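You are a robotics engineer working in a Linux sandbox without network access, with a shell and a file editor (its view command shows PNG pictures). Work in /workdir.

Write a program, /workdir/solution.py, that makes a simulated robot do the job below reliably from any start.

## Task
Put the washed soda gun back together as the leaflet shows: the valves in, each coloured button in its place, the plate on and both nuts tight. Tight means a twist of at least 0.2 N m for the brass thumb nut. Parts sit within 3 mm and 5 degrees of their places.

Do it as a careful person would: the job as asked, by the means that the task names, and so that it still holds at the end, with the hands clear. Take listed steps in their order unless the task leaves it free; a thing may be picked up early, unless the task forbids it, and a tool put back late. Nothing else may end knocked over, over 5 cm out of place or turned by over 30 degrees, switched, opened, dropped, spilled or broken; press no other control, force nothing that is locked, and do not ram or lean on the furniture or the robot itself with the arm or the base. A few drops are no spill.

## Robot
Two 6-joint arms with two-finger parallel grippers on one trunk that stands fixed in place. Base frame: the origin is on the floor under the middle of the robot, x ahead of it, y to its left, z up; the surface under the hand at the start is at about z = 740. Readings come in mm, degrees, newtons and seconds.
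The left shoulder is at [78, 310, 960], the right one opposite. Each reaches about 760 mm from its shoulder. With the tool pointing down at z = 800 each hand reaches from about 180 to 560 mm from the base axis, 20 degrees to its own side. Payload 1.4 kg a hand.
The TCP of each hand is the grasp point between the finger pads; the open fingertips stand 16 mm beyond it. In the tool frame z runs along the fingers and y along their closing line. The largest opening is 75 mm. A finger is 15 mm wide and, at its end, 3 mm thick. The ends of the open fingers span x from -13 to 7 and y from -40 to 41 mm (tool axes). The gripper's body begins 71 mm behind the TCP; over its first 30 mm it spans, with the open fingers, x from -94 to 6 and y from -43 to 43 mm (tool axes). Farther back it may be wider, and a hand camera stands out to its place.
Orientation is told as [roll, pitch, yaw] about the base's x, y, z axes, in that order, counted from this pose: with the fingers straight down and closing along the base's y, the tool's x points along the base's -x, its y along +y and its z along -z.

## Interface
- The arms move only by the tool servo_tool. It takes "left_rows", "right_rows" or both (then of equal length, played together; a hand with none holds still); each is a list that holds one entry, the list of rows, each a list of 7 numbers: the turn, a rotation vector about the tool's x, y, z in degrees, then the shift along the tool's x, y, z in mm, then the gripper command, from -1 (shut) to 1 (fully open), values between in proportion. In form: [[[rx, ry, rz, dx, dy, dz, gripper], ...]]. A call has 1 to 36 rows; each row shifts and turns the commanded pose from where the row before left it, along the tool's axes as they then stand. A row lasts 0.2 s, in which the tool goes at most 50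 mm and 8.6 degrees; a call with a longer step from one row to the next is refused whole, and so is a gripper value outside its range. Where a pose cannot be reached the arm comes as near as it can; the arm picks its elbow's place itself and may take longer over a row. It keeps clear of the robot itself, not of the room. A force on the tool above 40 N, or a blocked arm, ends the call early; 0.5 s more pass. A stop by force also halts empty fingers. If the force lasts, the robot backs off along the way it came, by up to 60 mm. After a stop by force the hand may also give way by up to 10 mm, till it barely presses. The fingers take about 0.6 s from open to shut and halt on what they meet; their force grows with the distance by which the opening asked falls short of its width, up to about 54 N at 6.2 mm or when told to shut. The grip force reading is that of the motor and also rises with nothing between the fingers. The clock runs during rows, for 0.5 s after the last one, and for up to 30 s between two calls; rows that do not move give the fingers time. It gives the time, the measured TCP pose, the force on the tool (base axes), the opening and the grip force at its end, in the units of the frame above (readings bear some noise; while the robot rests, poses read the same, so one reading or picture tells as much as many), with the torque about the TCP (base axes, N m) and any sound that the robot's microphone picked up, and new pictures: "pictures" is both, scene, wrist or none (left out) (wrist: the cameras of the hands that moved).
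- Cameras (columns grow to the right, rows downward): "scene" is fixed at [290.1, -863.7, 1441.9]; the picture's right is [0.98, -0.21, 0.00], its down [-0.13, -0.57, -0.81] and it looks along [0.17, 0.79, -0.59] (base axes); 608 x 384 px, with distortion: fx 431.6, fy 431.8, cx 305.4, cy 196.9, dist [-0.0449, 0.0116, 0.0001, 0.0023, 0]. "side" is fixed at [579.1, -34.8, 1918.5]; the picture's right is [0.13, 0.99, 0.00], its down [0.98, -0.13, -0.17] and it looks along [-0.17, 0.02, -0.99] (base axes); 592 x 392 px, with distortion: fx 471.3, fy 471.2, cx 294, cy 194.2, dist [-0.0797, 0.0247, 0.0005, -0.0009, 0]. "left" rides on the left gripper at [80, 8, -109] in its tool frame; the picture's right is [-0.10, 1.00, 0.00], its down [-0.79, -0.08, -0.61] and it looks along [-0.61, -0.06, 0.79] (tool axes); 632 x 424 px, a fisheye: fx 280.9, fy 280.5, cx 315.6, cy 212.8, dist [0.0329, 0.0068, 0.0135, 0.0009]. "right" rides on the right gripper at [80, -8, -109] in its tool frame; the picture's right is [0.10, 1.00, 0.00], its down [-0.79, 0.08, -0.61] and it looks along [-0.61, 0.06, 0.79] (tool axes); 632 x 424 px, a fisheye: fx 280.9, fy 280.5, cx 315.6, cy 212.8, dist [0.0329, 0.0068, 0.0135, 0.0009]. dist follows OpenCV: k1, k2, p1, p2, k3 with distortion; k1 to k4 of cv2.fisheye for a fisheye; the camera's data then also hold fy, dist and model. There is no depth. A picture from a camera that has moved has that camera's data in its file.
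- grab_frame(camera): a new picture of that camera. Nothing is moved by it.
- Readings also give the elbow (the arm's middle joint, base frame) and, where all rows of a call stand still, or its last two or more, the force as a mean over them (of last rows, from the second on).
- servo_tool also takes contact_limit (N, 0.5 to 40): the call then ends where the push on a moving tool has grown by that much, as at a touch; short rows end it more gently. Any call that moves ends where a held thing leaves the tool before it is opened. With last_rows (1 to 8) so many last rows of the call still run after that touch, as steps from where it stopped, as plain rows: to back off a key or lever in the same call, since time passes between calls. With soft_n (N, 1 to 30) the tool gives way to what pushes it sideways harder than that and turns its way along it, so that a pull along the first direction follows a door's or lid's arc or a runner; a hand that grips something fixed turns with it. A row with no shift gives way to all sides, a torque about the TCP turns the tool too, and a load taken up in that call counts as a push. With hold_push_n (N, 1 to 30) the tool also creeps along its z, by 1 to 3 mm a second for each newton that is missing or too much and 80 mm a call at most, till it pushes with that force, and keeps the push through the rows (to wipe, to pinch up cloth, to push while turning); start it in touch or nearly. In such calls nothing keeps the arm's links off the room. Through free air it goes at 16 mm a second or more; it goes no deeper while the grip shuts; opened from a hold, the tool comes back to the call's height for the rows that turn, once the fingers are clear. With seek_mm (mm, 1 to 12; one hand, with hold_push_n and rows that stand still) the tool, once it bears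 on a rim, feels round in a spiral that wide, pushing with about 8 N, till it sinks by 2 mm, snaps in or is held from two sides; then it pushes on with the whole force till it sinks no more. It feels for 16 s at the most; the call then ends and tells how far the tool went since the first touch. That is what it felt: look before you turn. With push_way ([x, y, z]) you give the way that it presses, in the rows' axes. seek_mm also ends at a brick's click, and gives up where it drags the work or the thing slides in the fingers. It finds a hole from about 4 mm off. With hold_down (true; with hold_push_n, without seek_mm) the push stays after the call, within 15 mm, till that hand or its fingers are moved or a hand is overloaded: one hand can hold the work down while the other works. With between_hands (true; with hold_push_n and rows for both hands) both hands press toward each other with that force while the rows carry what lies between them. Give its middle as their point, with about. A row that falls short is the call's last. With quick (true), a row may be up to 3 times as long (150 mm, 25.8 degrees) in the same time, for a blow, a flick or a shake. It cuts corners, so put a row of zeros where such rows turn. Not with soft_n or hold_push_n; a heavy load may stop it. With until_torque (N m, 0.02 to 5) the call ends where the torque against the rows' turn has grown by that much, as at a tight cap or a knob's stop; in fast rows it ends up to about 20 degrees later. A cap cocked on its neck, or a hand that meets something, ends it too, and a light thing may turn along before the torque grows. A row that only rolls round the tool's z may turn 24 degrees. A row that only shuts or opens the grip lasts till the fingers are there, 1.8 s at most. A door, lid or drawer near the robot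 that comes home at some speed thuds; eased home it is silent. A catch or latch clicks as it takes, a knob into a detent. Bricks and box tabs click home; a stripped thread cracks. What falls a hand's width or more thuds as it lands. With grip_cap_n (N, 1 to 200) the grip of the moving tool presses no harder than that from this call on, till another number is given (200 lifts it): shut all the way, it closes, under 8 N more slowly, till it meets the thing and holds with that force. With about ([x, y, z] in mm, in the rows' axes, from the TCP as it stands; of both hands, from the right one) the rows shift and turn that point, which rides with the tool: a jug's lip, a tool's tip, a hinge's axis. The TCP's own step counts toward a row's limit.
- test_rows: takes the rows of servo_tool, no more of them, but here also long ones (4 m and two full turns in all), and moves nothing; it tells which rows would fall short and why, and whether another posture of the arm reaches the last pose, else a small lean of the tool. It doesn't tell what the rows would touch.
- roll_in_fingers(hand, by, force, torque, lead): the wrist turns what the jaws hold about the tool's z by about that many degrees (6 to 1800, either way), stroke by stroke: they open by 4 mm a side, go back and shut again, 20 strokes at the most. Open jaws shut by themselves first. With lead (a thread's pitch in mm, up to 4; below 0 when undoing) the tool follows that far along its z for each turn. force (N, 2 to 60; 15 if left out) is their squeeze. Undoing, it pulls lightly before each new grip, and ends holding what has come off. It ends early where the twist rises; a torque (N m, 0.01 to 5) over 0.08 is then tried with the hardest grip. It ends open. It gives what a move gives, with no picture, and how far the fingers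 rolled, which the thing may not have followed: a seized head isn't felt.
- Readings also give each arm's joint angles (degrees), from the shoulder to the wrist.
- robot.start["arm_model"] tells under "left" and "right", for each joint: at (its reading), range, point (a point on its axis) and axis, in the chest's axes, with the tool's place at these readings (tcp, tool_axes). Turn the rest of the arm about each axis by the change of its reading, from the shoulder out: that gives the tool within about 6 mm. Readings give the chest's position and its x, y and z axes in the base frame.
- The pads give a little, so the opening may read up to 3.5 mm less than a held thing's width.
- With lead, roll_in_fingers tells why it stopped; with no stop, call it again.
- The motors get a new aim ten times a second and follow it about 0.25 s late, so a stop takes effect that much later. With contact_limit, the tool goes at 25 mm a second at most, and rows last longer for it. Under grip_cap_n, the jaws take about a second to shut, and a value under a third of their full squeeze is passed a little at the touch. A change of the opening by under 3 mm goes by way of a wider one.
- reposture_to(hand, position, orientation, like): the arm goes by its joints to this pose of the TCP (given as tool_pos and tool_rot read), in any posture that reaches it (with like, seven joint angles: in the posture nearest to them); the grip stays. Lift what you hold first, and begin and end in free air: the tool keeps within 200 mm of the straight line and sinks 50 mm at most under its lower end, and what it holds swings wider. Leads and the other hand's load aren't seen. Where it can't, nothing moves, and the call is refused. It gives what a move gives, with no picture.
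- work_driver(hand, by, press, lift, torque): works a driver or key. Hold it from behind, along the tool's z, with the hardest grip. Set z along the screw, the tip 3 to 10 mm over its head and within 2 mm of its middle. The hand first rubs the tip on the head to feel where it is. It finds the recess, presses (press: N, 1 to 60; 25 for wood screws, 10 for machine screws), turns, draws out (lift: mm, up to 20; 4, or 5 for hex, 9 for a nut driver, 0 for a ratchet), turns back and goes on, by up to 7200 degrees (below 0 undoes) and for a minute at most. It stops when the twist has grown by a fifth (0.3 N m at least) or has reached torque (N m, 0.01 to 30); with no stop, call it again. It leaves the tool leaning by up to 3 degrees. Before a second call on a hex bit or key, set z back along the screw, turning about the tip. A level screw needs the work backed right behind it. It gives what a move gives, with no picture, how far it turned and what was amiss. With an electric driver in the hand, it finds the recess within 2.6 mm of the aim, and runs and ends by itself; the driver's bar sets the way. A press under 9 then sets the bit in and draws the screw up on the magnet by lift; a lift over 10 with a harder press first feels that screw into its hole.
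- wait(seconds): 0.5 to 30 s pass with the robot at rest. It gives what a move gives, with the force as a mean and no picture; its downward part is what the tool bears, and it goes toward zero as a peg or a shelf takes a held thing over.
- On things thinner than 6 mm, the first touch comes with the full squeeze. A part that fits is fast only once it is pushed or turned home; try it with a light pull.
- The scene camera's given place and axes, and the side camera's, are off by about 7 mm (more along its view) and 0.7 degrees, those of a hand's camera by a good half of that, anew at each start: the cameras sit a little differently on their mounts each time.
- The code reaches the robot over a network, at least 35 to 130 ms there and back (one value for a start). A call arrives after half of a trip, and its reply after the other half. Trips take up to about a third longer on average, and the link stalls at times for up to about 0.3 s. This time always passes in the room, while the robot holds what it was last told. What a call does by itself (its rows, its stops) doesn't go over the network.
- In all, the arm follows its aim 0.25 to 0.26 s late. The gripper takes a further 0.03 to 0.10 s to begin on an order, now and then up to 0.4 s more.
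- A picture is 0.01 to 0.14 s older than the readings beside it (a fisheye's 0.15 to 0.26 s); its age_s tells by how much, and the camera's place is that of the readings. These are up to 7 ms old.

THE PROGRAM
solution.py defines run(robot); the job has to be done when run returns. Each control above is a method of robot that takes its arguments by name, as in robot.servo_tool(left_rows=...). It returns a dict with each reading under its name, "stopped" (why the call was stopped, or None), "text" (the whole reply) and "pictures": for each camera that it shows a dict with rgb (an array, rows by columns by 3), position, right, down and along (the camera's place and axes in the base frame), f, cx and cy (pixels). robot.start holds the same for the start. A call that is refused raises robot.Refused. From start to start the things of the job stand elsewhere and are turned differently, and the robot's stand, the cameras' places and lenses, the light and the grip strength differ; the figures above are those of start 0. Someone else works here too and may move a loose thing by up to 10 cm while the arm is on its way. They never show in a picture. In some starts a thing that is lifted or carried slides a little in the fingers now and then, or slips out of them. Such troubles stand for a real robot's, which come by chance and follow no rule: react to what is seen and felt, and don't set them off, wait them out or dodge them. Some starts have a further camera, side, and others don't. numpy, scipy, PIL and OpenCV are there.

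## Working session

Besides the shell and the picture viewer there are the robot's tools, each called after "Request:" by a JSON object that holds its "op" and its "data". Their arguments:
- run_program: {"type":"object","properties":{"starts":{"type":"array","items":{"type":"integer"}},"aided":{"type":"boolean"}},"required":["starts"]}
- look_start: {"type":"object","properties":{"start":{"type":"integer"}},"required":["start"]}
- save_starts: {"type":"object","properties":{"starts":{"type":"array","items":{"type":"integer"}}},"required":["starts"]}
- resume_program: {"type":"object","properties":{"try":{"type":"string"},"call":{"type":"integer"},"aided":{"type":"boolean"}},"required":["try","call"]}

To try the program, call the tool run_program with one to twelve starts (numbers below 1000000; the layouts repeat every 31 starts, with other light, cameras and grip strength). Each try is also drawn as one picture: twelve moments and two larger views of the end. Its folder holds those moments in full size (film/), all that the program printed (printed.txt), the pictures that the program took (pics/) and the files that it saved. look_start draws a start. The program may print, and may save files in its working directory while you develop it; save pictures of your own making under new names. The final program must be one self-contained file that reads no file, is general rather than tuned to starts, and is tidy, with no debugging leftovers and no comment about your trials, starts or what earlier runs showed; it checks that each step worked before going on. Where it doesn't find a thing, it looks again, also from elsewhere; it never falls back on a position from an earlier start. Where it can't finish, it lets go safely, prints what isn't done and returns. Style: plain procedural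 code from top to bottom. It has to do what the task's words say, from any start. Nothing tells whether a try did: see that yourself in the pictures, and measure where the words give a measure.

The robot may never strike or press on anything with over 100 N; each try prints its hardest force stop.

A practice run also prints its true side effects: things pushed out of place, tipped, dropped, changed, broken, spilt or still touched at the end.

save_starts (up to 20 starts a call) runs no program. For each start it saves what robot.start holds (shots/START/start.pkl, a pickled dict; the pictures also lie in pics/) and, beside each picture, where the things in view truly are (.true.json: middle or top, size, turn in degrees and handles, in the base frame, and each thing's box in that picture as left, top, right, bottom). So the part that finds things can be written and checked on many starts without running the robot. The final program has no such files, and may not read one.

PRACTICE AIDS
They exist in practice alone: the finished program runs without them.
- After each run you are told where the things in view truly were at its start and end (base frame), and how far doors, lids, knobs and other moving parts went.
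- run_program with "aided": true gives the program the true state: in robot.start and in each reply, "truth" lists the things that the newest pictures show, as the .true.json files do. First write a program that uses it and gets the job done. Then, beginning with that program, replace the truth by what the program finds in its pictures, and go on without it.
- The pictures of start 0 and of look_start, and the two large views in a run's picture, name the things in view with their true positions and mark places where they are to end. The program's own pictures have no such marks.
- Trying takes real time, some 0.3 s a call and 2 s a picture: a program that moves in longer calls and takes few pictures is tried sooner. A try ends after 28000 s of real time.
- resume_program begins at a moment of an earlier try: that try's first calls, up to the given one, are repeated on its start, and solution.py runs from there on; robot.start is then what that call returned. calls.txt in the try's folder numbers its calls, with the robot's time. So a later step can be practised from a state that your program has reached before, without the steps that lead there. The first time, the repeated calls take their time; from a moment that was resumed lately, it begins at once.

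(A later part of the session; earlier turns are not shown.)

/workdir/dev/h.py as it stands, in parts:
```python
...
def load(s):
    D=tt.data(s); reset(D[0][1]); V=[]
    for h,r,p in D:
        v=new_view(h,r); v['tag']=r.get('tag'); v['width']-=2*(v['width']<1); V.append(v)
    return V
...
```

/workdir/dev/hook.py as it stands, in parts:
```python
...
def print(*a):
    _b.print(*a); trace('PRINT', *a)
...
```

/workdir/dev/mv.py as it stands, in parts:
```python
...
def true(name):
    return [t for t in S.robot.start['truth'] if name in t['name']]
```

```bash
cd /workdir; cat src/f_*.py | tail -n +401
```

```text
    lift(hand, 35, False)
    refind_parts([part['p']])
    return True


def relay(part, shunned=()):
    """Brings a part to where it is handier; tells whether it got there."""
    grip, job.focus = plan_relay(part, shunned), part['p']
    if not grip and not rake(part):
        raise Trouble('a %s is out of reach' % part['kind'])
    grip and trace('RELAY', part['kind'], part['p'], tilt_of(part), grip['hand'], grip['heading'], grip['lean'], grip['cost'])  #DEV
    if not grip or not take(part, grip):
        return False
    set_down(shunned)
    return True


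def squared(R):
    """Tool axes near these with which the held part stands as it must on the gun."""
    up = job.gun['R'][:, 2]
    R = swing(R @ job.grip['R'][:, 2], up) @ R
    twist = (bearing(R @ job.grip['R'][:, 0] @ job.gun['R']) + 90) % 180 - 90 if job.held is job.plate else 0
    return about(up, -twist) @ R


def off_seat(seat):
    """Looks at gun and held part; returns how far the part's foot is from where it belongs, and the line of sight to it."""
    view = look(job.grip['hand'])
    sight_held(view)
    if job.held is not job.plate:
        sight_gun(view)
    foot = SOLIDS[seat['kind']][0, 2] * Z
    off = place_on(job.held, foot) - place_on(seated(seat), foot)
    trace('off seat', off @ view['R'][:, :2], 'over entry', off[2] - SEATING[seat['kind']][1], 'tilt', angle_between(job.held['R'][:, 2], job.gun['R'][:, 2]), 'yaw', bearing(job.held['R'][:, 0] @ job.gun['R']))  #DEV
    return off, unit(job.held['p'] - view['eye'])


def tool_over(seat, R, height):
    """The tool's pose, near these axes, with the held part square over its seat by this much."""
    R = squared(R)
    p = place_on(seated(seat), height * Z) - R @ job.grip['p']
    if joints_at(job.grip['hand'], p + 10 * Z, R)[1] < 0.5 or angle_between(R[:, 2], -Z) > 42:
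        raise Trouble('the %s sits badly in the fingers' % seat['kind'])
    return p, R


def press_home(seat, R):
    """Pushes the held part on, gently at first; tells whether it got to its seat, and how high over that it is.

    A valve that is gripped low is stopped short by the fingertips, and drops the rest of the way when it is let go.
    """
    hand = job.grip['hand']
    for force in (3, 7):
        home, R = tool_over(seat, R, -1)
        home = home + job.lag[hand]
        path = line(hand, pose_of(hand)['p'] + job.lag[hand], home, R, 4)
        follow(hand, path + [joints_for(hand, home, R, -push * Z) for push in (force / 2, force, force)])
        off, sight = off_seat(seat)
        aside, high = off @ unit(np.cross(sight, Z)), off @ unit(Z - sight * sight[2])
        trace('home', force, 'aside', aside, 'high', high, 'along', off @ sight)  #DEV
        short = 5 if job.held is job.plate else 6 if seat['kind'] == 'valve' and force > 3 else 1.8
        upright = angle_between(job.held['R'][:, 2], job.gun['R'][:, 2]) < 6
        if upright and abs(aside) < 2 and -3.5 < high < short and abs(off @ sight) < 8:
            return True, off[2]
    return False, off[2]


def approach(seat, R, side):
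    """Brings the held part over its seat and fits both; the plate, which hides the gun from there, stops beside it first."""
    hand, (p, R) = job.grip['hand'], tool_over(seat, R, SEATING[seat['kind']][1] + 28)
    aside = R[:, 1] * 55 * side * (seat['kind'] == 'plate')
    view = travel(hand, max(p + aside, p - aside, key=lambda place: min(joints_at(hand, place, R)[1], 20)), R)
    sight_held(view, True)
    sight_gun(view)
    lower(hand, *tool_over(seat, R, SEATING[seat['kind']][1] + 8), 4)
    off_seat(seat)


def put_on(seat, R):
    """Slides the held part onto its seat, aiming anew by the pictures whenever it lands on the rim."""
    hand, part, depth = job.grip['hand'], job.held, SEATING[seat['kind']][1]
    for attempt, dither in enumerate((0, 0, 0, 1.2, -1.2, 0, 2.2, -2.2, 0, 1.2, -1.2, 0, 2.8, -2.8, 0)):
        if attempt == 0 or part is job.plate:
            approach(seat, R, (-1) ** attempt)
        p, R = tool_over(seat, R, depth - 8)
        p = p + dither * unit(R[:, 0] * [1, 1, 0])
        follow(hand, descent(hand, p, R, RISE + 5))
        trace('put', dither, 'arm miss', (p - pose_of(hand)['p']) @ about(Z, joints_of(hand)[0]))  #DEV
        learn_lag(hand, (p - pose_of(hand)['p']) * [1, 1, 0])
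        off, sight = off_seat(seat)
        home, high = press_home(seat, R) if off[2] < depth - 2 else (False, off[2])
        if home:
            return leave_on(seat)
        # On the rim the foot's height is known, and that tells how far from the camera a small part truly is.
        if abs(off[2] - depth) < 4.5 and high > off[2] - 2 and part is not job.plate:
            part['p'] = part['p'] - 0.8 * sight * (off[2] - depth) / sight[2]
            note_grip(pose_of(hand))
        lift(hand, 8 + max(0, depth - high), False)
    raise Trouble('the %s does not go on' % seat['kind'])


def leave_on(seat):
    """Lets the held part go on its seat and makes sure that it stays there."""
    part = job.held
    part.update(seated(seat), seat=seat)
    job.gun['riders'].append(part)
    view = let_go(2.5 if part['kind'] == 'button' else 5)
    sight_gun(view)
    trace('seated', presence([view], part, seat), true_near(view, part['kind'], part['p']), true_near(view, 'gun', part['p']))  #DEV
    if presence([view], part, seat) < 0:
        raise Trouble('the %s does not show on its seat' % part['kind'])


def turn_round(hand, pivot, p, R, angles, rise=0):
    return [joints_for(hand, pivot + about(Z, a) @ (p - pivot) + rise * Z, about(Z, a) @ R) for a in angles]


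def plan_strokes(nut):
    """The hand, lean and run of headings that turn a nut furthest in one stroke."""
    best, headings = (-np.inf,), np.arange(150, -151, -10.0)
    for hand in HANDS:
        for lean in (5, 10, 15, 20, 25, 30):
            R = attitude(headings, lean + 0 * headings)
            joints, room = joints_at(hand, nut['p'] + 5 * Z - R @ pad_point(np.array(lean), 9) + 15 * Z, R)
            fine = np.flatnonzero((room > 12) & (np.abs(joints[:, 5]) < 85))
            for run in np.split(fine, np.flatnonzero(np.diff(fine) > 1) + 1):
                if len(run) > 2 and len(run) - lean / 5 > best[0]:
                    best = len(run) - lean / 5, hand, lean, headings[run]
    if len(best) == 1:
        raise Trouble('the nut is out of reach')
    return best[1:]


def stroke(hand, nut, p, R, sweep):
    """Turns the gripped nut clockwise, in smaller steps once the thread may run out; tells how far, and if it is tight."""
    done, twist = 0, 0
    while done < sweep and twist < TIGHT:
        step = min(sweep - done, 5 if twist > TIGHT / 2 else 10 if nut['turned'] + done > THREAD - 200 else 40)
        follow(hand, turn_round(hand, nut['p'], p, R, -np.linspace(done, done + step, 2 + int(step / 7))[1:]))
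        done, twist = done + step, job.reply[hand + '_moment'][2]
        if job.reply[hand + '_width'] < 20:
            raise Trouble('the fingers have slipped off the nut')
    trace('stroke', done, 'turned', nut['turned'] + done, 'twist', twist)  #DEV
    return done, twist >= TIGHT


def screw_down(seat):
    """Turns a nut down stroke by stroke, till it holds against a twist well over the one that is asked for."""
    nut = part_on(seat)
    hand, lean, headings = plan_strokes(nut)
    R = attitude(headings[0], lean)
    trace('strokes', hand, lean, headings[[0, -1]])  #DEV
    sight_gun(travel(hand, nut['p'] + 50 * Z, R, 38))
    while nut.setdefault('turned', 0) < 2 * THREAD:
        nut['p'] = seated(seat)['p'] - min(nut['turned'], THREAD) / 360 * Z
        p = nut['p'] + 5 * Z - R @ pad_point(np.array(lean), 9)
        lower(hand, p, R, 2.5, 20)
        shut_on(hand, 25)
        done, held_fast = stroke(hand, nut, p, R, headings[0] - headings[-1])
        nut['turned'] += done
        # A stop before the thread can have run out counts only if the next stroke meets it at once as well.
        nut['tight'], nut['stopped'] = held_fast and (nut['turned'] > THREAD - 250 or nut.get('stopped') and done <= 40), held_fast
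        follow(hand, [joints_of(hand)])
        set_opening(hand, 38)
        if nut['tight']:
            view = lift(hand, 40)
            trace('tight', true_near(view, 'nut', nut['p']))  #DEV
            return
        follow(hand, turn_round(hand, nut['p'], p, R, np.arange(-done, 0, 15), 20))
    raise Trouble('the nut does not get tight')


def pull(hand, p, R, pad, stud, shift):
    """Draws the gripped stud along in short, gentle pulls.

    Feet that hang over the board's edge would take the board along. There the gun is walked like a
    cupboard: tipped to one side while it is slack, then drawn on so that the raised foot lands on the board.
    """
    way, far = unit(shift), 0
    centres, axes = (values[:, 0] for values in trailed(stud, flat(way)[None]))
    follow(hand, [joints_for(hand, p, R, force * Z, pad) for force in (3, 6, 9)])
    for step in range(int(length(shift) / 9) + 6):
        k, ahead = int(np.clip(far / 10, 0, 24)), min(far + 28, length(shift) + 12)
        sway = (-1) ** step * int(climbing(centres, axes)[k])
        axis = np.array([axes[k].real, axes[k].imag, 0])
        side, tipped = sway * np.cross(axis, Z), about(axis, 6 * sway) @ R
        slack = [joints_for(hand, p + (far + 4) * way + 12 * side, tipped, 4 * Z + 8 * side, pad)] * 5 * abs(sway)
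        taut = joints_for(hand, p + ahead * way + 12 * side, tipped, 13 * Z + 4 * way + 2 * side, pad)
        slack and (follow(hand, np.linspace(commanded(hand), slack[0], 5)[1:]), trace('slack', (pose_of(hand)['p'] - p) @ np.array([way, np.cross(axis, Z), Z]).T, 'roll', turn_of(pose_of(hand)['R'] @ R.T) @ axis))  #DEV
        follow(hand, slack[:1] + list(np.linspace(slack[0] if slack else commanded(hand), taut, 6)[1:]))
        far = (pose_of(hand)['p'] - p) @ way
        trace('pull', sway, (pose_of(hand)['p'] - p) @ np.array([way, np.cross(axis, Z), Z]).T, 'roll', turn_of(pose_of(hand)['R'] @ R.T) @ axis, 'F', job.reply[hand + '_contact_force'] @ np.array([way, np.cross(axis, Z), Z]).T, 'over', overhang(centres, axes)[k].round())  #DEV
        if far > length(shift) - 8:
            break


def drag_gun(stud, shift):
    """Eases the gun up by a stud, within the hand's payload, and draws it along the table."""
    _, hand, (heading, lean) = grips_on_stud(stud, shift)
    R, pad = attitude(heading, lean), pad_point(lean, STUD_HOLD[1])
    sight_gun(travel(hand, place_on(job.gun, STUDS[stud] + STUD_HOLD[0] * Z) - R @ pad + 35 * Z, R, 22))
    p = place_on(job.gun, STUDS[stud] + STUD_HOLD[0] * Z) - R @ pad
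    lower(hand, p, R, 2)
    shut_on(hand, STUD_HOLD[2])
    pull(hand, p, R, pad, stud, shift)
    here = np.r_[pose_of(hand)['p'][:2], p[2]]
    trace('dragged', here - p, 'of', shift)  #DEV
    follow(hand, [joints_for(hand, here, R, share * 13 * Z, pad) for share in np.linspace(1, 0, 8)])
    here = pose_of(hand)['p']
    follow(hand, [joints_for(hand, here, R)] * 2)
    set_opening(hand, 26)
    axis = trailed(stud, flat(unit(here - p))[None])[1][min(24, round(length(here - p) / 10)), 0]
    axes = about(Z, np.angle(axis, deg=True))
    shift_thing(job.gun, (here + R @ pad - axes @ STUDS[stud] - job.gun['p']) * [1, 1, 0], axes @ job.gun['R'].T)
    view = lift(hand, 40)
    trace('gun guess', job.gun['p'], bearing(job.gun['R'][:, 0]), true_near(view, 'gun', p), true_near(view, 'board', p))  #DEV
    refind_gun()


# ---------------------------------------------------------------- the job

def make_room(urgency):
    """Draws the gun to where both hands can work on it and it bars no part, and rakes in the parts that are too far off."""
    for _ in range(16):
        level = overhang(flat(job.gun['p']), flat(job.gun['R'][:, 0])).max() < 0 and tilt_of(job.gun) < 3
        job.gun['rest'] = (GUN_TOP, Z) if level else (job.gun['p'][2], job.gun['R'][:, 2])
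        plan = plan_drag((job.drags + 3 * len(job.gun['riders'])) / urgency ** 2)
        if not plan:
            if any(rake(part) for part in job.loose if from_shoulders(part['p']).min() > 600 and not plan_relay(part)):
                continue
            return
        stud, shift, poses, in_the_way = plan
        if all(relay(part, poses) for part in in_the_way):
            job.drags += 1
            job.failed_pulls.append((stud, flat(unit(shift))))
            drag_gun(stud, shift)
            job.failed_pulls.pop()


def fit(seat):
    """Puts a part on its seat; a part that lies or is far off is first stood up nearby."""
    for attempt in range(7):
        if not parts_for(seat):
            raise Trouble('the %s is not in sight' % seat['kind'])
        part = min(parts_for(seat), key=lambda part: from_shoulders(part['p']).min() + 3 * tilt_of(part))
        _, grip, R = plan_seating(part, seat)
        grip and trace('FIT', seat['name'].replace(' ', '_'), part['p'], grip['hand'], grip['heading'], grip['lean'], grip['cost'])  #DEV
        if not grip or attempt < 2 and grip['cost'] > 5 and (plan_relay(part) or grip)['cost'] < grip['cost'] - 4:
            relay(part)
        elif take(part, grip):
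            return put_on(seat, R)
    raise Trouble('the %s does not come to stand within reach' % seat['kind'])


def get_clear():
    """Lets go of what is not to be carried, raises the hand that moved last and sets down what it holds."""
    hand = job.hand
    if job.held and job.reply[hand + '_width'] < 4:
        if job.held is job.plate:
            job.plate.update(p=np.r_[pose_of(hand)['p'][:2], BOARD + 2.5])
            job.loose.append(job.plate)
        job.held = job.grip = None
    if not job.held and job.width[hand] == 0:
        set_opening(hand, job.reply[hand + '_width'] + 12)
    if pose_of(hand)['p'][2] < GUN_TOP + 70:
        lift(hand, 35, False)
    if job.held:
        set_down()


def covered(seat):
    """Tells whether what has been put on since keeps the part on this seat in its place."""
    later = [part['seat'] for part in job.gun['riders'] if SEAT_ORDER.index(part['kind']) > SEAT_ORDER.index(seat['kind'])]
    return part_on(seat).get('tight') or any(one['kind'] != 'button' or (one['place'] == seat['place']).all() for one in later)


def review_seats(views):
    """Corrects what is taken to be on the gun: a part may have come off, and one thought lost may be on after all."""
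    for seat in SEATS:
        part = part_on(seat)
        if part and not covered(seat) and presence(views, part, seat) < 0:
            trace('OFF', seat['name'])  #DEV
            job.gun['riders'] = [one for one in job.gun['riders'] if one is not part]
            job.loose += [part] * (part is job.plate)
    seat = next((seat for seat in SEATS if not part_on(seat)), None)
    if seat and presence(views, seated(seat), seat) > (0.1 if seat['kind'] == 'plate' else 0.25):
        trace('ADOPT', seat['name'])  #DEV
        part = job.plate if seat['kind'] == 'plate' else {}
        part.update(seated(seat), seat=seat)
        job.gun['riders'].append(part)
        job.loose = [one for one in job.loose if length(one['p'] - part['p']) > 8]


def recover():
    """After trouble, finds anew whatever may have moved round the hand and the last part, and then all that still lacks."""
    places = np.array([pose_of(job.hand)['p'], job.focus])
    get_clear()
    review_seats(refind_gun())
    if loose('plate') and length((job.plate['p'] - places)[:, :2]).min() < 170:
        refind_plate()
    refind_parts(places)


def steps_left():
    """What is still to be done, in the leaflet's order: name, step and seat."""
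    steps = []
    for seat in SEATS:
        steps += [(seat['name'], fit, seat)] * (not part_on(seat))
        if seat['kind'] == 'nut' and not (part_on(seat) or {}).get('tight'):
            steps.append(('tightening ' + seat['name'], screw_down, seat))
    return steps


def work():
    """Does step after step; after trouble it puts things in order and tries again."""
    troubles, surveyed, orderly = [], False, False
    while steps_left():
        name = steps_left()[0][0] if surveyed else 'looking the table over'
        try:
            if not orderly:
                (recover if surveyed else survey)()
                surveyed = True
                make_room(max(1, troubles.count(name)))
                orderly = True
                continue
            name, step, seat = steps_left()[0]
            trace('STEP', name)  #DEV
            step(seat)
        except Trouble as trouble:
            print('%s: %s' % (name, trouble))
            troubles, orderly = troubles + [name], False
            if troubles.count(name) == ATTEMPTS:
                return


def run(robot):
    begin(robot)
    work()
    for step in (get_clear, lambda: park('left'), lambda: park('right')):
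        try:
            step()
        except Trouble as trouble:
            print('while clearing the hands: %s' % trouble)
    print('not done: ' + ', '.join(step[0] for step in steps_left()) if steps_left() else 'done')
```

```bash
cd /workdir; cat src/d_*.py; cat dev/p3.py dev/cap.py dev/hook.py
```

```text
# ---------------------------------------------------------------- moving the arms

# Friction holds each joint this far behind its command; a small swing to one side first makes that repeatable.
PLAY = np.array([0.2, 0.6, 0.45, 0.35, 0.25, 0.3])
UNSTICK = np.array([0.9, -2.5, -1.2, 1.2, 1.5, 1.5])
PARKED = {'left': np.array([20.0, 5, 90, 82, 0, 0]), 'right': np.array([-25.0, 5, 90, 82, 0, 0])}
RISE = 30.0
# An arm that is held much farther than this from its command counts as blocked.
STRETCH = 74.0


def hand_balls(hand, width):
    """The hand as balls in its tool frame: middle, radius and the margin that each should keep."""
    heights = np.array([16.5, 11, 5, -2, -10, -20, -32, -46, -60])
    back, inner, outer = [np.interp(heights, FINGER[:, 0], FINGER[:, k]) for k in (1, 2, 3)]
    balls = [(x, side * (width / 2 + y), z, 0, 1.5 + 0.3 * (16.5 - z))
             for z, far, *ys in zip(heights, back, inner, outer) for side in (1, -1)
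             for x in np.linspace(far, FINGER_FRONT, 3) for y in (ys if z > 0 else ys[1:])]
    balls += [(x, y, -86, 15, 22) for x in (-79, -43, -7) for y in (-32, 0, 32)]
    balls += [(-44, 0, z, 36, 22) for z in (-125, -166, -240)]
    return np.array(balls + [(40, 0, -112, 16, 22), (86, 8 if hand == 'left' else -8, -117, 24, 22)])


def obstacles(without=()):
    things = [job.stand, job.wall, job.board, job.leaflet, job.gun, *job.gun['riders'], *job.loose]
    return [thing for thing in things if not any(thing is one for one in without)]


def crowding(balls, p, R, things, floor=TABLE):
    """How hemmed in the hand is at these poses: 0 in the open, 1 where it touches."""
    points = p[:, None] + balls[:, :3] @ R.swapaxes(1, 2)
    gaps = points[..., 2] - floor
    for thing in things:
        near = length(points - thing['p']) < RADIUS[thing['kind']] + balls[:, 3:].sum(1)
        wary = 4 * any(thing is part for part in job.loose)
        gaps[near] = np.minimum(gaps[near], distance_to(thing, points[near]) - wary)
    return np.maximum(1 - (gaps - balls[:, 3]) / balls[:, 4], 0).max(1)


def joints_of(hand):
    joints = read_joints(job.reply, hand)
    return joints + joint_errors(hand, joints)


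def commanded(hand):
    return job.command[hand] + joint_errors(hand, job.command[hand])


def joints_for(hand, p, R, force=None, at=(0, 0, 0)):
    """Joint angles for a pose; with a force, those at which the soft joints exert it there at a point of the tool."""
    joints = joints_at(hand, p, R)[0]
    if force is None:
        return joints
    nearby, axes = tool_pose(hand, joints + 0.1 * np.eye(6))
    levers = (nearby + axes @ at - p - R @ at) / np.radians(0.1) / 1000
    strain = levers @ force / STIFFNESS
    return joints + strain * min(1, STRETCH / (length(strain @ (nearby - p)) / 0.1 + 1))


def rows_through(hand, corners):
    """Rows that take the arm through these joint angles, rounded as the robot takes them, and where they end."""
    steps, rows = [], []
    for a, b in zip(corners, corners[1:]):
        p, R = arm_pose(np.linspace(a, b, 11))
        pace = max(length(np.diff(p, axis=0)).max() / 40, length(turn_of(R[:-1].swapaxes(1, 2) @ R[1:])).max() / 8)
        steps += list(np.linspace(a, b, int(10 * pace) + 2)[1:])
    at, axes = arm_pose(corners[0])
    for p, R in zip(*arm_pose(np.array(steps))):
        spin, shift = turn_of(axes.T @ R).round(2), ((p - at) @ axes).round(1)
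        at, axes = at + axes @ shift, axes @ turn(spin)
        rows.append([*spin.tolist(), *shift.tolist(), job.width[hand] / 37.5 - 1])
    return rows, arm_joints(at, axes)[0]


def take_command(hand):
    """Rows count from the commanded pose, which is known only once it has been given outright."""
    job.command[hand], job.lag[hand] = read_joints(job.reply, hand), np.zeros(3)
    position, orientation, like = (list(job.reply[hand + key]) for key in ('_tool_pos', '_tool_rot', '_joint angles'))
    try:
        job.reply = job.robot.reposture_to(hand=hand, position=position, orientation=orientation, like=like)
    except job.robot.Refused as refusal:
        print('the %s arm keeps its last command: %s' % (hand, refusal))
    said(hand, job.command[hand], 0, 'take command')  #DEV


def follow(hand, path, width=None, picture=False):
    """Takes the arm through these joint angles; returns a view from where it ends if asked to."""
    job.hand, job.width[hand] = hand, job.width[hand] if width is None else float(np.clip(width, 0, 75))
    path = np.vstack([*path] + [path[-1]] * picture)
    rows, end = rows_through(hand, np.vstack([job.command[hand], path - joint_errors(hand, path - joint_errors(hand, path))]))
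    for first in range(0, len(rows), 36):
        pictures = 'wrist' if picture and first + 36 >= len(rows) else 'none'
        try:
            job.reply = job.robot.servo_tool(**{hand + '_rows': [rows[first:first + 36]]}, pictures=pictures)
            stopped = job.reply['stopped'] or next((key for key in job.reply if 'out of reach' in key), None)
        except job.robot.Refused as refusal:
            stopped = str(refusal)
        said(hand, path[-1], len(rows), stopped)  #DEV
        if stopped:
            take_command(hand)
            raise Trouble(stopped)
    job.command[hand] = end
    return new_view(hand, job.reply) if picture else None


def pose_of(hand):
    return dict(zip('pR', tool_pose(hand, joints_of(hand))))


def set_opening(hand, width):
    follow(hand, [commanded(hand)] * 2, width)


def route(hand, goal):
    """The way to these joint angles that keeps best clear of everything, the load included."""
    balls = hand_balls(hand, job.width[hand])
    if job.held:
        ends = SOLIDS[job.held['kind']][:, 4].max() * np.array([-X, 0 * X, X])
        balls = np.vstack([balls, np.c_[place_on(job.grip, ends), [[30 if job.held is job.plate else 15, 0]] * 3]])
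    balls[:, 4] = 35
    things, start, best = obstacles(), commanded(hand), (np.inf, None)
    higher = [[end - [0, rise, 0, 0, 0, 0] for rise in (0, 8, 18)] + [np.r_[end[0], PARKED[hand][1:4], end[4:]]]
              for end in (start, goal)]

    def cost(a, b):
        steps = np.linspace(a, b, int(np.abs(b - a)[:3].max() / 1.5 + np.abs(b - a)[3:].max() / 6) + 2)
        p, R = tool_pose(hand, steps)
        return (0.02 + crowding(balls, p, R, things, BOARD + 25) ** 4)[1:].sum()

    for first in higher[0]:
        for second in higher[1]:
            total = cost(start, first) + cost(second, goal)
            total += cost(first, second) if total < best[0] else 0
            best = (total, [first, second, goal]) if total < best[0] else best
    return best[1]


def park(hand):
    if np.abs(commanded(hand) - PARKED[hand]).max() > 8:
        follow(hand, route(hand, PARKED[hand]))


def travel(hand, p, R, width=None):
    """Brings the hand to a pose in free air, with the other one out of its way; returns the view from there."""
    park(HANDS[1 - HANDS.index(hand)])
    return follow(hand, route(hand, joints_for(hand, p, R)), width, picture=True)


def line(hand, a, b, R, step, force=None, at=(0, 0, 0)):
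    return [joints_for(hand, p, R, force, at) for p in np.linspace(a, b, int(length(b - a) / step) + 2)[1:]]


def descent(hand, p, R, rise=RISE):
    """A way down to a pose on which each joint ends by moving the same way every time, and so lags alike."""
    p = p + job.lag[hand]
    path = np.array([joints_for(hand, p + rise * Z, R)] + line(hand, p + rise * Z, p, R, 7.6))
    path[:, 1] -= np.linspace(1, 0, len(path)) * max(0, path[0, 1] - path[-1, 1] + 2.5)
    return list(np.vstack([path[0], [path[0] + UNSTICK] * 2, path[0], path]) - np.sign(UNSTICK) * PLAY)


def learn_lag(hand, miss):
    job.lag[hand] = np.clip(job.lag[hand] + 0.35 * np.clip(miss, -4, 4), -6, 6)


def lower(hand, p, R, leeway=1.5, rise=RISE):
    """Comes down to a pose in free air, anew till the arm is within the leeway of its height."""
    for _ in range(4):
        follow(hand, descent(hand, p, R, rise))
        miss = p - pose_of(hand)['p']
        trace('lower miss', miss, 'had', job.lag[hand])  #DEV
        learn_lag(hand, miss)
        if abs(miss[2]) < leeway and length(miss[:2]) < leeway + 1:
            break


def look(hand):
    """Eases the joints, so that none is about to slip, and takes a picture."""
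    return follow(hand, [joints_of(hand)], picture=True)


def lift(hand, height, picture=True):
    """Goes straight up, or by the shoulder alone where the arm cannot; returns the view from there."""
    path = [joints_of(hand)]
    p, R = tool_pose(hand, path[0])
    for rise in np.linspace(0, height, int(height / 8) + 2)[1:]:
        joints, room = joints_at(hand, p + rise * Z, R)
        path.append(joints if room > 6 else path[-1] - [0, 1.2, 0, 0, 0, 0])
    return follow(hand, [joints + 1.5 * PLAY * np.clip(path[-1] - path[0], -1, 1) for joints in path[1:]], picture=picture)


def look_at(point, distance, earlier=()):
    """Takes a picture of a point from about this far, and from another side than the earlier ones."""
    best = np.inf, None
    heading, lean, up, far = combinations(np.arange(-120, 121, 20), (-15, 5, 25, 45), (0, 18), distance * np.array([1, 1.25, 1.6]))
    R = attitude(heading, lean)
    sight = rotated(R, about(Y, up - 18) @ Z)
    eyes = point - far[:, None] * sight
    cost = 2 * far / distance + ((angle_between(sight, -Z) - 38) / 30) ** 2 + up / 90
    cost += 9 * np.any([hidden_by(thing, eyes, point + offset) for thing in (job.gun, job.leaflet)
                        for offset in (-6 * Z, 12 * X, -12 * X, 12 * Y, -12 * Y)], axis=0)
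    for view in earlier:
        cost += 1.5 * np.exp(-(angle_between(sight, point - view['eye']) / 25) ** 2)
    for hand in HANDS:
        p = eyes - R @ job.mount[hand]['p']
        joints, room = joints_at(hand, p, R)
        total = np.where(room > 8, cost + np.abs(joints - commanded(hand)).max(1) / 150, np.inf)
        balls = hand_balls(hand, 8)
        balls[:, 4] = 30
        total[room > 8] += 30 * crowding(balls, p[room > 8], R[room > 8], obstacles(), BOARD + 15) ** 2
        best = (total.min(), (hand, p[total.argmin()], R[total.argmin()])) if total.min() < best[0] else best
    return travel(*best[1], 8) if best[0] < 22 else None
from p2 import *
def w2(s):
    reset(pickle.load(open("/workdir/shots/0/start.pkl","rb"))); world(s); job.drags=0; job.failed_grips=[]; job.failed_pulls=[]; job.stand=new_thing("stand",900*Z,np.eye(3))
    job.wall = new_thing('wall', place_on(job.board, -790 * X), job.board['R'])
def sim_relay(part,shunned=()):
    grip=plan_relay(part,shunned)
    if not grip: return None
    if grip['cost']>4: print('  costly relay',part['kind'],part['p'].round(),round(tilt_of(part)),grip['hand'],round(grip['heading']),grip['lean'],round(grip['cost'],1))
    spots=free_spots(part,shunned)
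    cost,R,place=min((way_to_set_down(grip,part,up,*spots) for up in (True,False)),key=lambda w:w[0])
    ax=R@grip['axis']; up=angle_between(ax,Z)<25
    if part is job.plate: part.update(p=place,R=about(Z,bearing(R[:,0])))
    else: part.update(part_at(part['kind'],place,Z if up else about(Z,bearing(ax))@about(Y,LYING_TILT[part['kind']])@Z,ground_at(place)))
    return True
if __name__=='__main__':
  for s in [int(a) for a in sys.argv[1:] if a!='-v'] or range(31):
    w2(s); t0=time.time(); relays=0; drags=[]; fails=[]; leans=[]
    for k in range(8):
        d=plan_drag(job.drags)
        if not d:
            far=[(part,min(W,key=lambda w:w['cost'])) for part in job.loose if from_shoulders(part['p']).min() > 600 and not plan_relay(part) for W in [[w for h in HANDS for w in ways_to_rake(h,part,obstacles([part]))]] if W]
            if not far: break
            part,w=far[0]; drags.append(('rake',w['hand'],int(w['lean']),round(w['cost'],1))); part['p']=part['p']-20*w['outward']; continue
        stud,shift,poses,blockers=d
        for part in blockers:
            relays+=1
            if not sim_relay(part,poses): fails.append(('blocker',part['kind'],part['p'].round()))
        job.gun=poses[0]; job.drags+=1; drags.append((stud,int(length(shift)),len(blockers)))
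    for seat in SEATS:
            C=loose(seat['kind'])
            if not C: continue
            part=min(C,key=lambda p:from_shoulders(p['p']).min()+3*tilt_of(p))
            for i in range(5):
                cost,grip,R=plan_seating(part,seat)
                if grip: leans.append('%s%d'%(grip['hand'][0],grip['lean'])+('!%d'%cost if cost>6 else '')); break
                relays+=1
                if not sim_relay(part): break
            if not grip: fails.append((seat['kind'],part['p'].round().tolist(),round(tilt_of(part)),round(bearing(part['R'][:,2]))))
            forget(part); part.update(seated(seat),seat=seat); job.gun['riders'].append(part)
    print(s,'%.0fs'%(time.time()-t0),'drags',drags,'gun',job.gun['p'][:2].round(),round(bearing(job.gun['R'][:,0])),'relays',relays,' '.join(leans),'FAIL' if fails else '',*fails,flush=True)

class Enough(Exception): pass
def fit(seat): raise Enough
_drag = drag_gun
def drag_gun(*a):
    if job.drags > 2: raise Enough
    return _drag(*a)
_run = run
def run(robot):
    try: _run(robot)
    except Enough: print('capped', len(job.gun['riders']))


# ---- development hooks
import pickle as _pickle, builtins as _b, time as _time, os as _os, sys as _sys
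np.set_printoptions(precision=2, suppress=True, linewidth=200)
cv2.setNumThreads(1)
_n = [0]
def trace(*a):
    with open('log.txt', 'a') as f:
        _b.print('%.0f/%.0f' % (getattr(job, 'reply', {}).get('clock', 0), _time.process_time()), *[round(float(x), 2) if isinstance(x, (float, np.floating)) else x for x in a], file=f)
def print(*a):
    _b.print(*a); trace('PRINT', *a)
_calls = [0]
def said(hand, goal, rows, stopped):
    r = job.reply; _calls[0] += 1
    p = tool_pose(hand, joints_of(hand))[0]
    trace('  .', _calls[0], hand[0], rows, p.round(1), 'off', (p - tool_pose(hand, goal)[0]).round(1), 'F', r[hand + '_contact_force'], 'Mz', r[hand + '_moment'][2], 'w', r[hand + '_width'], stopped or '',
          *[(k, r[k]) for k in r if not k.startswith(('left_', 'right_', 'chest', 'stopped', 'text', 'clock', 'truth', 'pictures')) and 'joints allow' not in k])
_new_view = new_view
def _bare(t): return t and {k: ([_bare(r) for r in v] if k == 'riders' else v) for k, v in t.items() if k != 'views'}
def new_view(hand, reply):
    v = _new_view(hand, reply); _n[0] += 1; v['n'] = _n[0]; v['truth'] = reply.get('truth')
    _os.makedirs('views', exist_ok=True)
    state = {k: getattr(job, k, None) for k in ('errors', 'mount', 'board', 'plate', 'gun', 'leaflet', 'wall', 'drags', 'loose', 'held', 'grip', 'lag', 'command', 'width')}
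    state['call'] = _calls[0]
    _pickle.dump((dict(v, rgb=cv2.imencode('.png', v['rgb'], [cv2.IMWRITE_PNG_COMPRESSION, 1])[1]), state), open('views/%03d.pkl' % _n[0], 'wb'))
    trace('  view', _n[0])
    return v
def true_near(view, kind, p):
    T = [t for t in view.get('truth') or [] if {'gun': 'body', 'button': 'gun button'}.get(kind, kind) in t['name']]
    if not T: return None
    t = min(T, key=lambda t: length(np.array(t['centre']) - p))
    return t['name'][:6], t['centre'], 'tilt', t.get('tilt'), 'yaw', t.get('yaw')
```

```bash
cd /workdir; cat dev/p2.py | head -60; python - <<'E'
import json,glob
for f in sorted(glob.glob('shots/21/pics/*scene*.true.json')):
    for t in json.load(open(f)) if isinstance(json.load(open(f)),list) else json.load(open(f)).get('things',[]):
        print({k:v for k,v in t.items() if k not in('box',)})
E
ls shots/21/pics runs | tail -60
```

```text
from h import *
def world(s):
    T=tt.truth(s); pl=[t for t in T if 'plate' in t['name']][0]; y=pl['yaw']; y=y if y<0 else y-180; R=about(Z,y)
    job.plate=new_thing('plate',np.r_[pl['centre'][:2],761.5],R); job.board=new_thing('board',job.plate['p']+R@[150,70,-11.5],R)
    g=[t for t in T if 'body' in t['name']][0]; job.gun=new_thing('gun',np.r_[g['centre'][:2],837]+about(Z,g['yaw'])@[-26,0,0],about(Z,g['yaw']))
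    job.leaflet=new_thing('leaflet',place_on(job.board,[330,265,122]),R@about(X,61)); job.loose=[job.plate]; rng=np.random.default_rng(s)
    for t in T:
        k=kind_of(t)
        if k in RIMS:
            p=np.array(t['centre'],float); ax=about(Z,rng.uniform(0,360))@about(Y,t['tilt'])@Z
            job.loose.append(part_at(k,p,ax,750 if t['foot_top_z'][0]>748 else 740))
def apply(part,way):
    grip,R,laid=way; up=tilt_of(laid)<30
    trace('relay',part['kind'],part['p'].round(),'t',round(tilt_of(part)),grip['hand'],grip['heading']%360,grip['lean'],'->',laid['p'].round(),round(tilt_of(laid)))
    if part is job.plate: part.update(p=laid['p'],R=about(Z,bearing(R[:,0])))
    else: part.update(part_at(part['kind'],laid['p'],Z if up else about(Z,bearing(laid['R'][:,2]))@about(Y,LYING_TILT[part['kind']])@Z,ground_at(laid['p'])))
    return up
if __name__=='__main__':
  for s in [int(a) for a in sys.argv[1:] if a!='-v'] or range(31):
    world(s); t0=time.time(); relays=0; drags=[]; fails=[]; leans=[]
    for k in range(4):
        d=plan_drag()
        if not d: break
        stud,shift,poses,blockers=d
        for part in blockers:
            for i in range(2):
                w=plan_relay(part,poses); relays+=1
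                if not w: fails.append(('blocker',part['kind'],part['p'].round())); break
                if apply(part,w): break
        job.gun=poses[0]; job.gun['p'][2]=837; drags.append((stud,int(length(shift)),len(blockers)))
    for kind,seats in (('valve',PORTS),('button',PORTS),('plate',[0*X]),('nut',STUDS)):
        for loc in seats:
            seat=seat_of(kind,loc); C=[p for p in job.loose if p['kind']==kind]
            if not C: continue
            part=min(C,key=lambda p:from_shoulders(p['p']).min()+3*tilt_of(p))
            for i in range(4):
                cost,grip,R=plan_seating(part,seat)
                if grip: leans.append('%s%d'%(grip['hand'][0],grip['lean'])+('!%d'%cost if cost>6 else '')); break
                w=plan_relay(part); relays+=1
                if not w: break
                apply(part,w)
            if not grip: fails.append((kind,part['p'].round().tolist(),round(tilt_of(part)),round(bearing(part['R'][:,2]))))
            job.loose=[p for p in job.loose if p is not part]; part.update(p=seat['p'],R=seat['R']); job.gun['riders'].append(part)
    print(s,'%.0fs'%(time.time()-t0),'drags',drags,'gun',job.gun['p'][:2].round(),round(bearing(job.gun['R'][:,0])),'relays',relays,' '.join(leans),'FAIL' if fails else '',*fails,flush=True)
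{'name': 'soda gun body', 'centre': [578.0, -72.0, 805.0], 'size': [254.0, 90.0, 110.0], 'yaw': -89.0, 'tilt': 0, 'foot_top_z': [750.0, 860.0]}
{'name': 'gun valve', 'centre': [492.0, -41.0, 763.0], 'size': [12.0, 12.0, 27.0], 'yaw': 126.0, 'tilt': 0, 'foot_top_z': [750.0, 777.0]}
{'name': 'blue gun button', 'centre': [599.0, -246.0, 758.0], 'size': [21.0, 21.0, 17.0], 'yaw': -147.0, 'tilt': 0, 'foot_top_z': [750.0, 767.0]}
{'name': 'gun valve', 'centre': [677.0, 72.0, 745.0], 'size': [12.0, 12.0, 27.0], 'yaw': 73.0, 'tilt': 83, 'foot_top_z': [736.0, 754.0]}
{'name': 'brown gun button', 'centre': [494.0, -97.0, 758.0], 'size': [21.0, 21.0, 17.0], 'yaw': -109.0, 'tilt': 0, 'foot_top_z': [750.0, 767.0]}
{'name': 'gun valve', 'centre': [446.0, 188.0, 763.0], 'size': [12.0, 12.0, 27.0], 'yaw': 95.0, 'tilt': 0, 'foot_top_z': [750.0, 777.0]}
{'name': 'yellow gun button', 'centre': [394.0, -309.0, 758.0], 'size': [21.0, 21.0, 17.0], 'yaw': 70.0, 'tilt': 0, 'foot_top_z': [750.0, 767.0]}
{'name': 'gun valve', 'centre': [633.0, 139.0, 763.0], 'size': [12.0, 12.0, 27.0], 'yaw': -139.0, 'tilt': 0, 'foot_top_z': [750.0, 777.0]}
{'name': 'green gun button', 'centre': [653.0, -222.0, 758.0], 'size': [21.0, 21.0, 17.0], 'yaw': 89.0, 'tilt': 0, 'foot_top_z': [750.0, 767.0]}
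{'name': 'gun valve', 'centre': [521.0, 232.0, 763.0], 'size': [12.0, 12.0, 27.0], 'yaw': 35.0, 'tilt': 0, 'foot_top_z': [750.0, 777.0]}
{'name': 'red gun button', 'centre': [518.0, -295.0, 758.0], 'size': [21.0, 21.0, 17.0], 'yaw': -59.0, 'tilt': 0, 'foot_top_z': [750.0, 767.0]}
{'name': 'gun valve', 'centre': [514.0, 143.0, 763.0], 'size': [12.0, 12.0, 27.0], 'yaw': 92.0, 'tilt': 0, 'foot_top_z': [750.0, 777.0]}
{'name': 'orange gun button', 'centre': [386.0, -188.0, 758.0], 'size': [21.0, 21.0, 17.0], 'yaw': 85.0, 'tilt': 0, 'foot_top_z': [750.0, 767.0]}
{'name': 'button plate', 'centre': [440.0, 77.0, 761.0], 'size': [138.0, 58.0, 5.0], 'yaw': -89.0, 'tilt': 0, 'foot_top_z': [759.0, 764.0]}
{'name': 'brass thumb nut', 'centre': [724.0, -44.0, 751.0], 'size': [26.0, 25.0, 22.0], 'yaw': 127.0, 'tilt': 0, 'foot_top_z': [740.0, 762.0]}
{'name': 'brass thumb nut', 'centre': [475.0, -234.0, 761.0], 'size': [26.0, 25.0, 22.0], 'yaw': -64.0, 'tilt': 0, 'foot_top_z': [750.0, 772.0]}
027_start0
028_start0
029_start10
029_start11
029_start12
029_start16
029_start19
029_start23
029_start24
029_start29
029_start30
029_start6
029_start7
029_start9
030_start11
030_start12
030_start19
030_start24
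030_start30
030_start6
030_start7
030_start9
031_start0
031_start1
031_start13
031_start18
031_start2
031_start24
031_start26
031_start3
031_start5
031_start7
031_start8
031_start9
032_start1
032_start10
032_start11
032_start12
032_start14
032_start18
032_start19
032_start20
032_start22
032_start25
032_start28
032_start6

shots/21/pics:
000_left.json
000_left.png
000_left.true.json
000_right.json
000_right.png
000_right.true.json
000_scene.json
000_scene.png
000_scene.true.json
000_side.json
000_side.png
000_side.true.json
```

```bash
cd /workdir; ls -d runs/*start21 runs/*start27 runs/*start4; cat dev/r.py; cat src/c_*.py
```

```text
runs/007_start4
runs/020_start21
runs/020_start27
runs/020_start4
from h import *
def rview(run,n):
    v,st=pickle.load(open('/workdir/runs/%s/views/%03d.pkl'%(run,n),'rb')); v['rgb']=cv2.imdecode(v['rgb'],1); v.setdefault('area',open_area(v,7)); return v,st
def restore(st):
    for k,x in st.items(): setattr(job,k,x)
def rviews(run):
    N=len(glob.glob('/workdir/runs/%s/views/*'%run)); return [rview(run,n) for n in range(1,N+1)]
def truth_of(V):
    T={}
    for v in V:
        for t in v.get('truth') or []: T[(t['name'],tuple(t['centre']))]=t
    return [dict(t,kind=kind_of(t)) for t in T.values() if kind_of(t)]
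def cropped(v,t,n=34,sc=3,both=True):
    u=project(v,t['p']); im=cv2.copyMakeBorder(v['rgb'][...,::-1],n,n,n,n,0); x,y=np.clip(np.rint(u).astype(int),0,[631,423])
    a=cv2.resize(im[y:y+2*n,x:x+2*n],None,fx=sc,fy=sc,interpolation=cv2.INTER_CUBIC); b=a.copy()
    rows=edges_of(t,v); rows=rows[in_sight(v,open_area(v,2),rows[:,:3],[t]+t['riders'])]
    for q in (project(v,rows[:,:3])-[x-n,y-n]+.5)*sc-.5:
        i,j=np.rint(q).astype(int)
        if 0<=i<len(a) and 0<=j<len(a): b[j,i]=(0,255,0) if t['kind']!='button' else (255,0,255)
    return np.hstack([a,b]) if both else b
_restore=restore
def restore(st):
    _restore(st)
    if 'offsets' in st: job.errors={h:np.array([st['offsets'][h]+[0,.6,.2,0,0,0],-STANCE]) for h in HANDS}


# ---------------------------------------------------------------- finding the small parts

NEEDED = {'valve': 6, 'button': 6, 'nut': 2}
LYING_TILT = {'valve': 84, 'button': 96, 'nut': 90}
# Heights on a valve that are bright, black, bright, black and bright: it wears two O-rings.
VALVE_BANDS = [-11.5, -8.7, -5.2, -1.6, 1.5]
SURE, FAINT = 0.5, 0.27


def find_leaflet(views):
    """Fits the leaflet, which stands behind the board's right half and leans back."""
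    guesses = [new_thing('leaflet', place_on(job.board, [x, 270, 120]), job.board['R'] @ about(X, 61)) for x in (265, 310, 355, 400)]
    shares = [adjust(views, [one], [40, 40, 2, 2, 2, 8], (28, 20, 12, 7, 4, 2.5), [job.gun])[0] for one in guesses]
    return guesses[int(np.argmax(shares))]


def study(view):
    """Adds to a view the maps by which small parts are told: edge directions, corners, colour and dark lines."""
    rgb = smoothed(view)
    image = np.sqrt(rgb + 10) * 16
    slope = cv2.Scharr(image, -1, 1, 0) / 32 + 1j * cv2.Scharr(image, -1, 0, 1) / 32
    direction, energy = (slope ** 2).sum(2), (np.abs(slope) ** 2).sum(2)
    maps = np.dstack([direction.real, direction.imag, energy]).astype(np.float32)
    wide = cv2.GaussianBlur(maps, (0, 0), 3.5)
    corner = np.log1p(np.maximum(0.47 * wide[..., 2] - length(wide[..., :2]) / 2, 0) / 6)
    vivid = np.clip((1 - (rgb.min(2) + 12) / (rgb.max(2) + 12) - 0.25) / 0.2, 0, 1)
    grey = view['rgb'].mean(2, np.float32) + 25
    dark = np.clip(2.5 - 2.5 * grey / cv2.morphologyEx(grey, cv2.MORPH_CLOSE, np.ones((5, 5), np.uint8)), 0, 1)
    area = open_area(view)[..., None]
    direction = np.dstack([maps[..., :2] / (maps[..., 2:] + 30) * area, area])
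    return dict(view, area=view['area'].copy(), direction=direction, corner=corner, vivid=vivid, dark=dark)


def blot_out(views, thing):
    """Takes a thing that is known out of studied views, so that it cannot pass for another."""
    for view in views:
        outline = cv2.convexHull(project(view, edges_of(thing, view)[:, :3]).clip(-999, 1999).round().astype(np.int32))
        for name, margin in (('direction', 2), ('area', 5)):
            cv2.fillConvexPoly(view[name], outline, 0)
            cv2.polylines(view[name], [outline], True, 0, 2 * margin + 1)


def part_at(kind, spot, axis, ground):
    return new_thing(kind, [spot[0], spot[1], ground + resting_height(kind, axis)], swing(Z, axis))


def axes_at(tilt, step):
    return about(Z, np.arange(0, 360, step)) @ about(Y, tilt) @ Z


def tilt_of(part):
    return angle_between(part['R'][:, 2], Z)


def inner_points(part):
    """Points inside a part, wide enough apart to tell the colour of most of its picture."""
    return place_on(part, [(0.5 * solid[4] * x, 0.5 * solid[4] * y, z) for solid in SOLIDS[part['kind']]
                           for z in np.arange(solid[2] + 2.5, solid[3] - 2, 3.5) for x, y in ((1, 0), (0, 1), (-1, 0), (0, -1))])


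def likeness(view, part, shifts, others):
    """How well a view shows the part at each of these shifts from its place, and what share of it is in sight.

    Edges of one direction alone count for little, for any straight line has those.
    """
    rows = edges_of(part, view)
    rows = rows[~hidden_by(part, rows[:, :3], view['eye'])]
    weights = rows[:, 6] / rows[:, 6].sum() * in_sight(view, None, rows[:, :3], others)
    pixels, normals = in_picture(view, rows)
    moves = (project(view, part['p'] + shifts) - project(view, part['p']))[..., None, :]
    wanted = np.c_[normals[:, 0] ** 2 - normals[:, 1] ** 2, 2 * normals[:, 0] * normals[:, 1]]
    found = sample(view['direction'], pixels + moves)
    agreement, seen = (found[..., 0] * wanted[:, 0] + found[..., 1] * wanted[:, 1]) * weights, found[..., 2] @ weights
    score = agreement.sum(-1) - 0.6 * length(agreement @ (wanted - weights @ wanted / (weights.sum() + 1e-6)))
    vivid = sample(view['vivid'], project(view, inner_points(part)) + moves).mean(-1)
    if part['kind'] != 'valve':
        return score - 0.3 * seen * (1 - vivid), seen
    front = bearing((view['eye'] - part['p']) @ part['R'])
    arcs = place_on(part, 4.25 * about(Z, front + np.arange(-40, 41, 20)) @ X + np.multiply.outer(VALVE_BANDS, Z)[:, None])
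    low, ring, between, upper, high = np.moveaxis(sample(view['dark'], project(view, arcs) + moves[..., None, :]).mean(-1), -1, 0)
    return score + seen * (0.25 * np.maximum(ring + upper - between - np.maximum(low, high), 0) - 0.3 * vivid), seen


def best_match(views, guesses, span, step, others=(), plane=(X, Y)):
    """The best of these guesses, shifted in the plane to where it scores highest; several views may differ a little."""
    steps = np.arange(-span, span + 0.01, step)
    shifts, best = np.stack(np.meshgrid(steps, steps), -1) @ plane, None
    slack = np.arange(-round(3 / step), round(3 / step) + 1) * step
    for part in guesses:
        total, count = 0, 0.05
        for view in views:
            score, seen = likeness(view, part, shifts, others)
            if len(views) > 1:
                score = grey_dilation(score, structure=-0.008 * np.add.outer(slack ** 2, slack ** 2))
            near = min(1, 200 / length(part['p'] - view['eye'])) ** 3
            total, count = total + near * score, count + near * (0.75 * seen + 0.25)
        scores = total / count
        if not best or scores.max() > best['score']:
            best = dict(part, p=part['p'] + shifts.reshape(-1, 3)[scores.argmax()], score=scores.max())
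    return best


def polish(views, part, others):
    """Fits a part that rests on something closely to the first view, and scores it anew in all."""
    part = best_match(views[:1], [part], 3, 0.75, others)
    loose = 0.2 if abs(tilt_of(part) - 90) > 85 else 4
    adjust(views[:1], [part], [2.5, 2.5, 0.4 + loose / 8, loose / 2, loose / 2, 10], (2.5, 2, 1.5), others)
    return dict(part, score=best_match(views, [part], 1.5 * len(views), 0.75, others)['score'])


def could_rest(part):
    """Tells whether a part in this pose would stand or lie on something, or lean between two things."""
    points = place_on(part, EDGES[part['kind']][:, :3])
    gaps = np.array([points[:, 2].min() - TABLE] + [distance_to(thing, points).min() for thing in (job.board, job.plate, job.gun)])
    steady = np.abs(tilt_of(part) - np.array([0, 180, LYING_TILT[part['kind']], 64 * (part['kind'] == 'nut')])).min() < 12
    return gaps.min() > -4 and (gaps < 3).sum() >= (1 if steady else 2)


def identify(views, spot, toppled):
    """The small part that explains the pictures of this spot best, either on end or, if asked, toppled as well."""
    others = [thing for thing in (job.board, job.gun, job.plate) if distance_to(thing, spot + 3 * Z) < 90]
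    grounds = np.unique(ground_at(spot + 16 * np.vstack([axes_at(90, 90), Z])).round())
    found = [best_match(views, [part_at(kind, spot, axis, ground)], 13.5, 1.5, others)
             for kind in NEEDED for axis in (Z, -Z)[:1 + (kind != 'valve')] for ground in grounds]
    if toppled:
        vivid = np.mean([sample(cv2.blur(view['vivid'], (7, 7)), project(view, spot[None] - 3 * Z)) for view in views])
        for kind in ['valve'] * bool(vivid < 0.6) + ['button', 'nut'] * bool(vivid > 0.15):
            rings = [(axes_at(LYING_TILT[kind], 15), ground) for ground in grounds]
            rings += [(axes_at(tilt, 30), grounds[0]) for tilt in (35, 62, 120) if len(grounds) > 1 or kind == 'nut']
            found += [best_match(views, [part_at(kind, spot, axis, ground) for axis in axes], 12, 1.5, others) for axes, ground in rings]
    found = [polish(views, part, others) for part in sorted(found, key=lambda part: -part['score'])[:4] if part['score'] > FAINT / 2]
    for part in found:
        part['score'] -= 0.03 * (tilt_of(part) > 10) + 0.2 * (not could_rest(part)) + 0.05 * (distance_to(job.gun, part['p']) < 16)
    return max(found, key=lambda part: part['score'], default=None)


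def sight_weights(view, points):
    """How well a view shows each of these points: 0 if hidden, 1 from close by."""
    seen = in_sight(view, view['area'], points, [job.gun, job.leaflet])
    return seen * np.minimum(1, 200 / length(points - view['eye'])) ** 2


def clearest(views, point):
    """Up to three views that show a point well, from sides as different as may be."""
    weights = np.array([sight_weights(view, point + [Z, -7 * Z]).mean() for view in views])
    sights, chosen = np.array([point - view['eye'] for view in views]), []
    while len(chosen) < 3 and weights.max() > 0.15:
        chosen.append(weights.argmax())
        weights = weights * (1 - 0.6 * np.exp(-(angle_between(sights, sights[chosen[-1]]) / 25) ** 2))
        weights[chosen] = 0
    return [views[k] for k in chosen]


def table_grid(cell, ceiling=30):
    """Points 10 mm over the table and all on it that is under the ceiling, as far round the board as a part may get."""
    xs, ys = np.meshgrid(np.arange(-480, 480, cell), np.arange(-200, 330, cell))
    points = place_on(job.board, np.stack([xs, ys, 0 * xs + ceiling], -1))
    points[..., 2] = ground_at(points) + 10
    return points


def may_hold_part(points):
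    """Rules out the gun, the plate, the leaflet, the rack and what is beyond the table's edge."""
    local = (points - job.board['p']) @ job.board['R']
    rack = (np.abs(local[..., :2] - SOLIDS['board'][1, :2]) < SOLIDS['board'][1, 4:6] - 2).all(-1)
    apart = np.min([distance_to(thing, points) for thing in (job.plate, job.gun, job.leaflet)], axis=0)
    return ~rack & (local[..., 1] > -197) & (apart > 5)


def likely_spots(views, centre, radius, ceiling=30):
    """Places round a centre where all studied views that see them show something small, the clearest first."""
    grid = table_grid(3.0, ceiling)
    coarse, total, count = grid[::2, ::2], 0, 0.15
    for view in views:
        weight = cv2.resize(sight_weights(view, coarse.reshape(-1, 3)).reshape(coarse.shape[:2]), grid.shape[1::-1])
        total, count = total + weight * sample(view['corner'], project(view, grid)), count + weight
    vote = (total / count * may_hold_part(grid) * (length((grid - centre)[..., :2]) < radius)).astype(np.float32)
    peaks = (vote == cv2.dilate(vote, np.ones((5, 5), np.uint8))) & (vote > 1.3) & (grid[..., 2] > BOARD + ceiling - 50)
    return list(grid[peaks][np.argsort(-vote[peaks])][:40])


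def colour_of(views, part):
    """A button's colour, as logarithms: red over green, green over blue, and brightness against the table."""
    found = []
    for view in views:
        rgb = sample(view['rgb'], project(view, inner_points(part))) * view['balance'] + 8
        rgb = np.log(np.median(rgb[np.argsort(rgb.min(1) / rgb.max(1))[:len(rgb) * 2 // 3]], axis=0))
        found.append([rgb[0] - rgb[1], rgb[1] - rgb[2], rgb.max() - np.log(view['level'])])
    return np.median(found, axis=0)


def lacking():
    known = [part['kind'] for part in job.loose + job.gun['riders']]
    return [kind for kind, count in NEEDED.items() if known.count(kind) < count]


def gather(views, centre, radius, least, ceiling=30):
    """Adds to the loose parts those that these views show round a place; returns the spots that stay unexplained."""
    views, spots = [study(view) for view in views], []
    for thing in job.loose + job.gun['riders']:
        blot_out(views, thing)
    for toppled, enough in ((False, SURE), (True, least)):
        found, spots = [], likely_spots(views, centre, radius, ceiling) if lacking() else []
        for spot in spots:
            seen_from = clearest(views, spot)
            part = seen_from and all(distance_to(part, spot) > 5 for part in job.loose) and identify(seen_from, spot, toppled)
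            part and trace('spot', toppled, spot.round(), len(seen_from), part['kind'], part['p'].round(), round(tilt_of(part)), part['score'])  #DEV
            if part and part['score'] > enough:
                found.append((dict(part, hue=colour_of(seen_from, part)), seen_from))
        for part, seen_from in sorted(found, key=lambda pair: -pair[0]['score']):
            if (part['kind'] in lacking() and all(length(part['p'] - one['p']) > 12 for one in job.loose + job.gun['riders'])
                    and best_match(seen_from, [part], 3, 0.75, [job.board, job.gun])['score'] > enough - 0.03):
                trace('FOUND', part['kind'], part['p'], 'tilt', tilt_of(part), bearing(part['R'][:, 2]), part['score'], part['hue'])  #DEV
                job.loose.append(part)
                blot_out(views, part)
    return [spot for spot in spots if all(distance_to(part, spot) > 10 for part in job.loose)]
```

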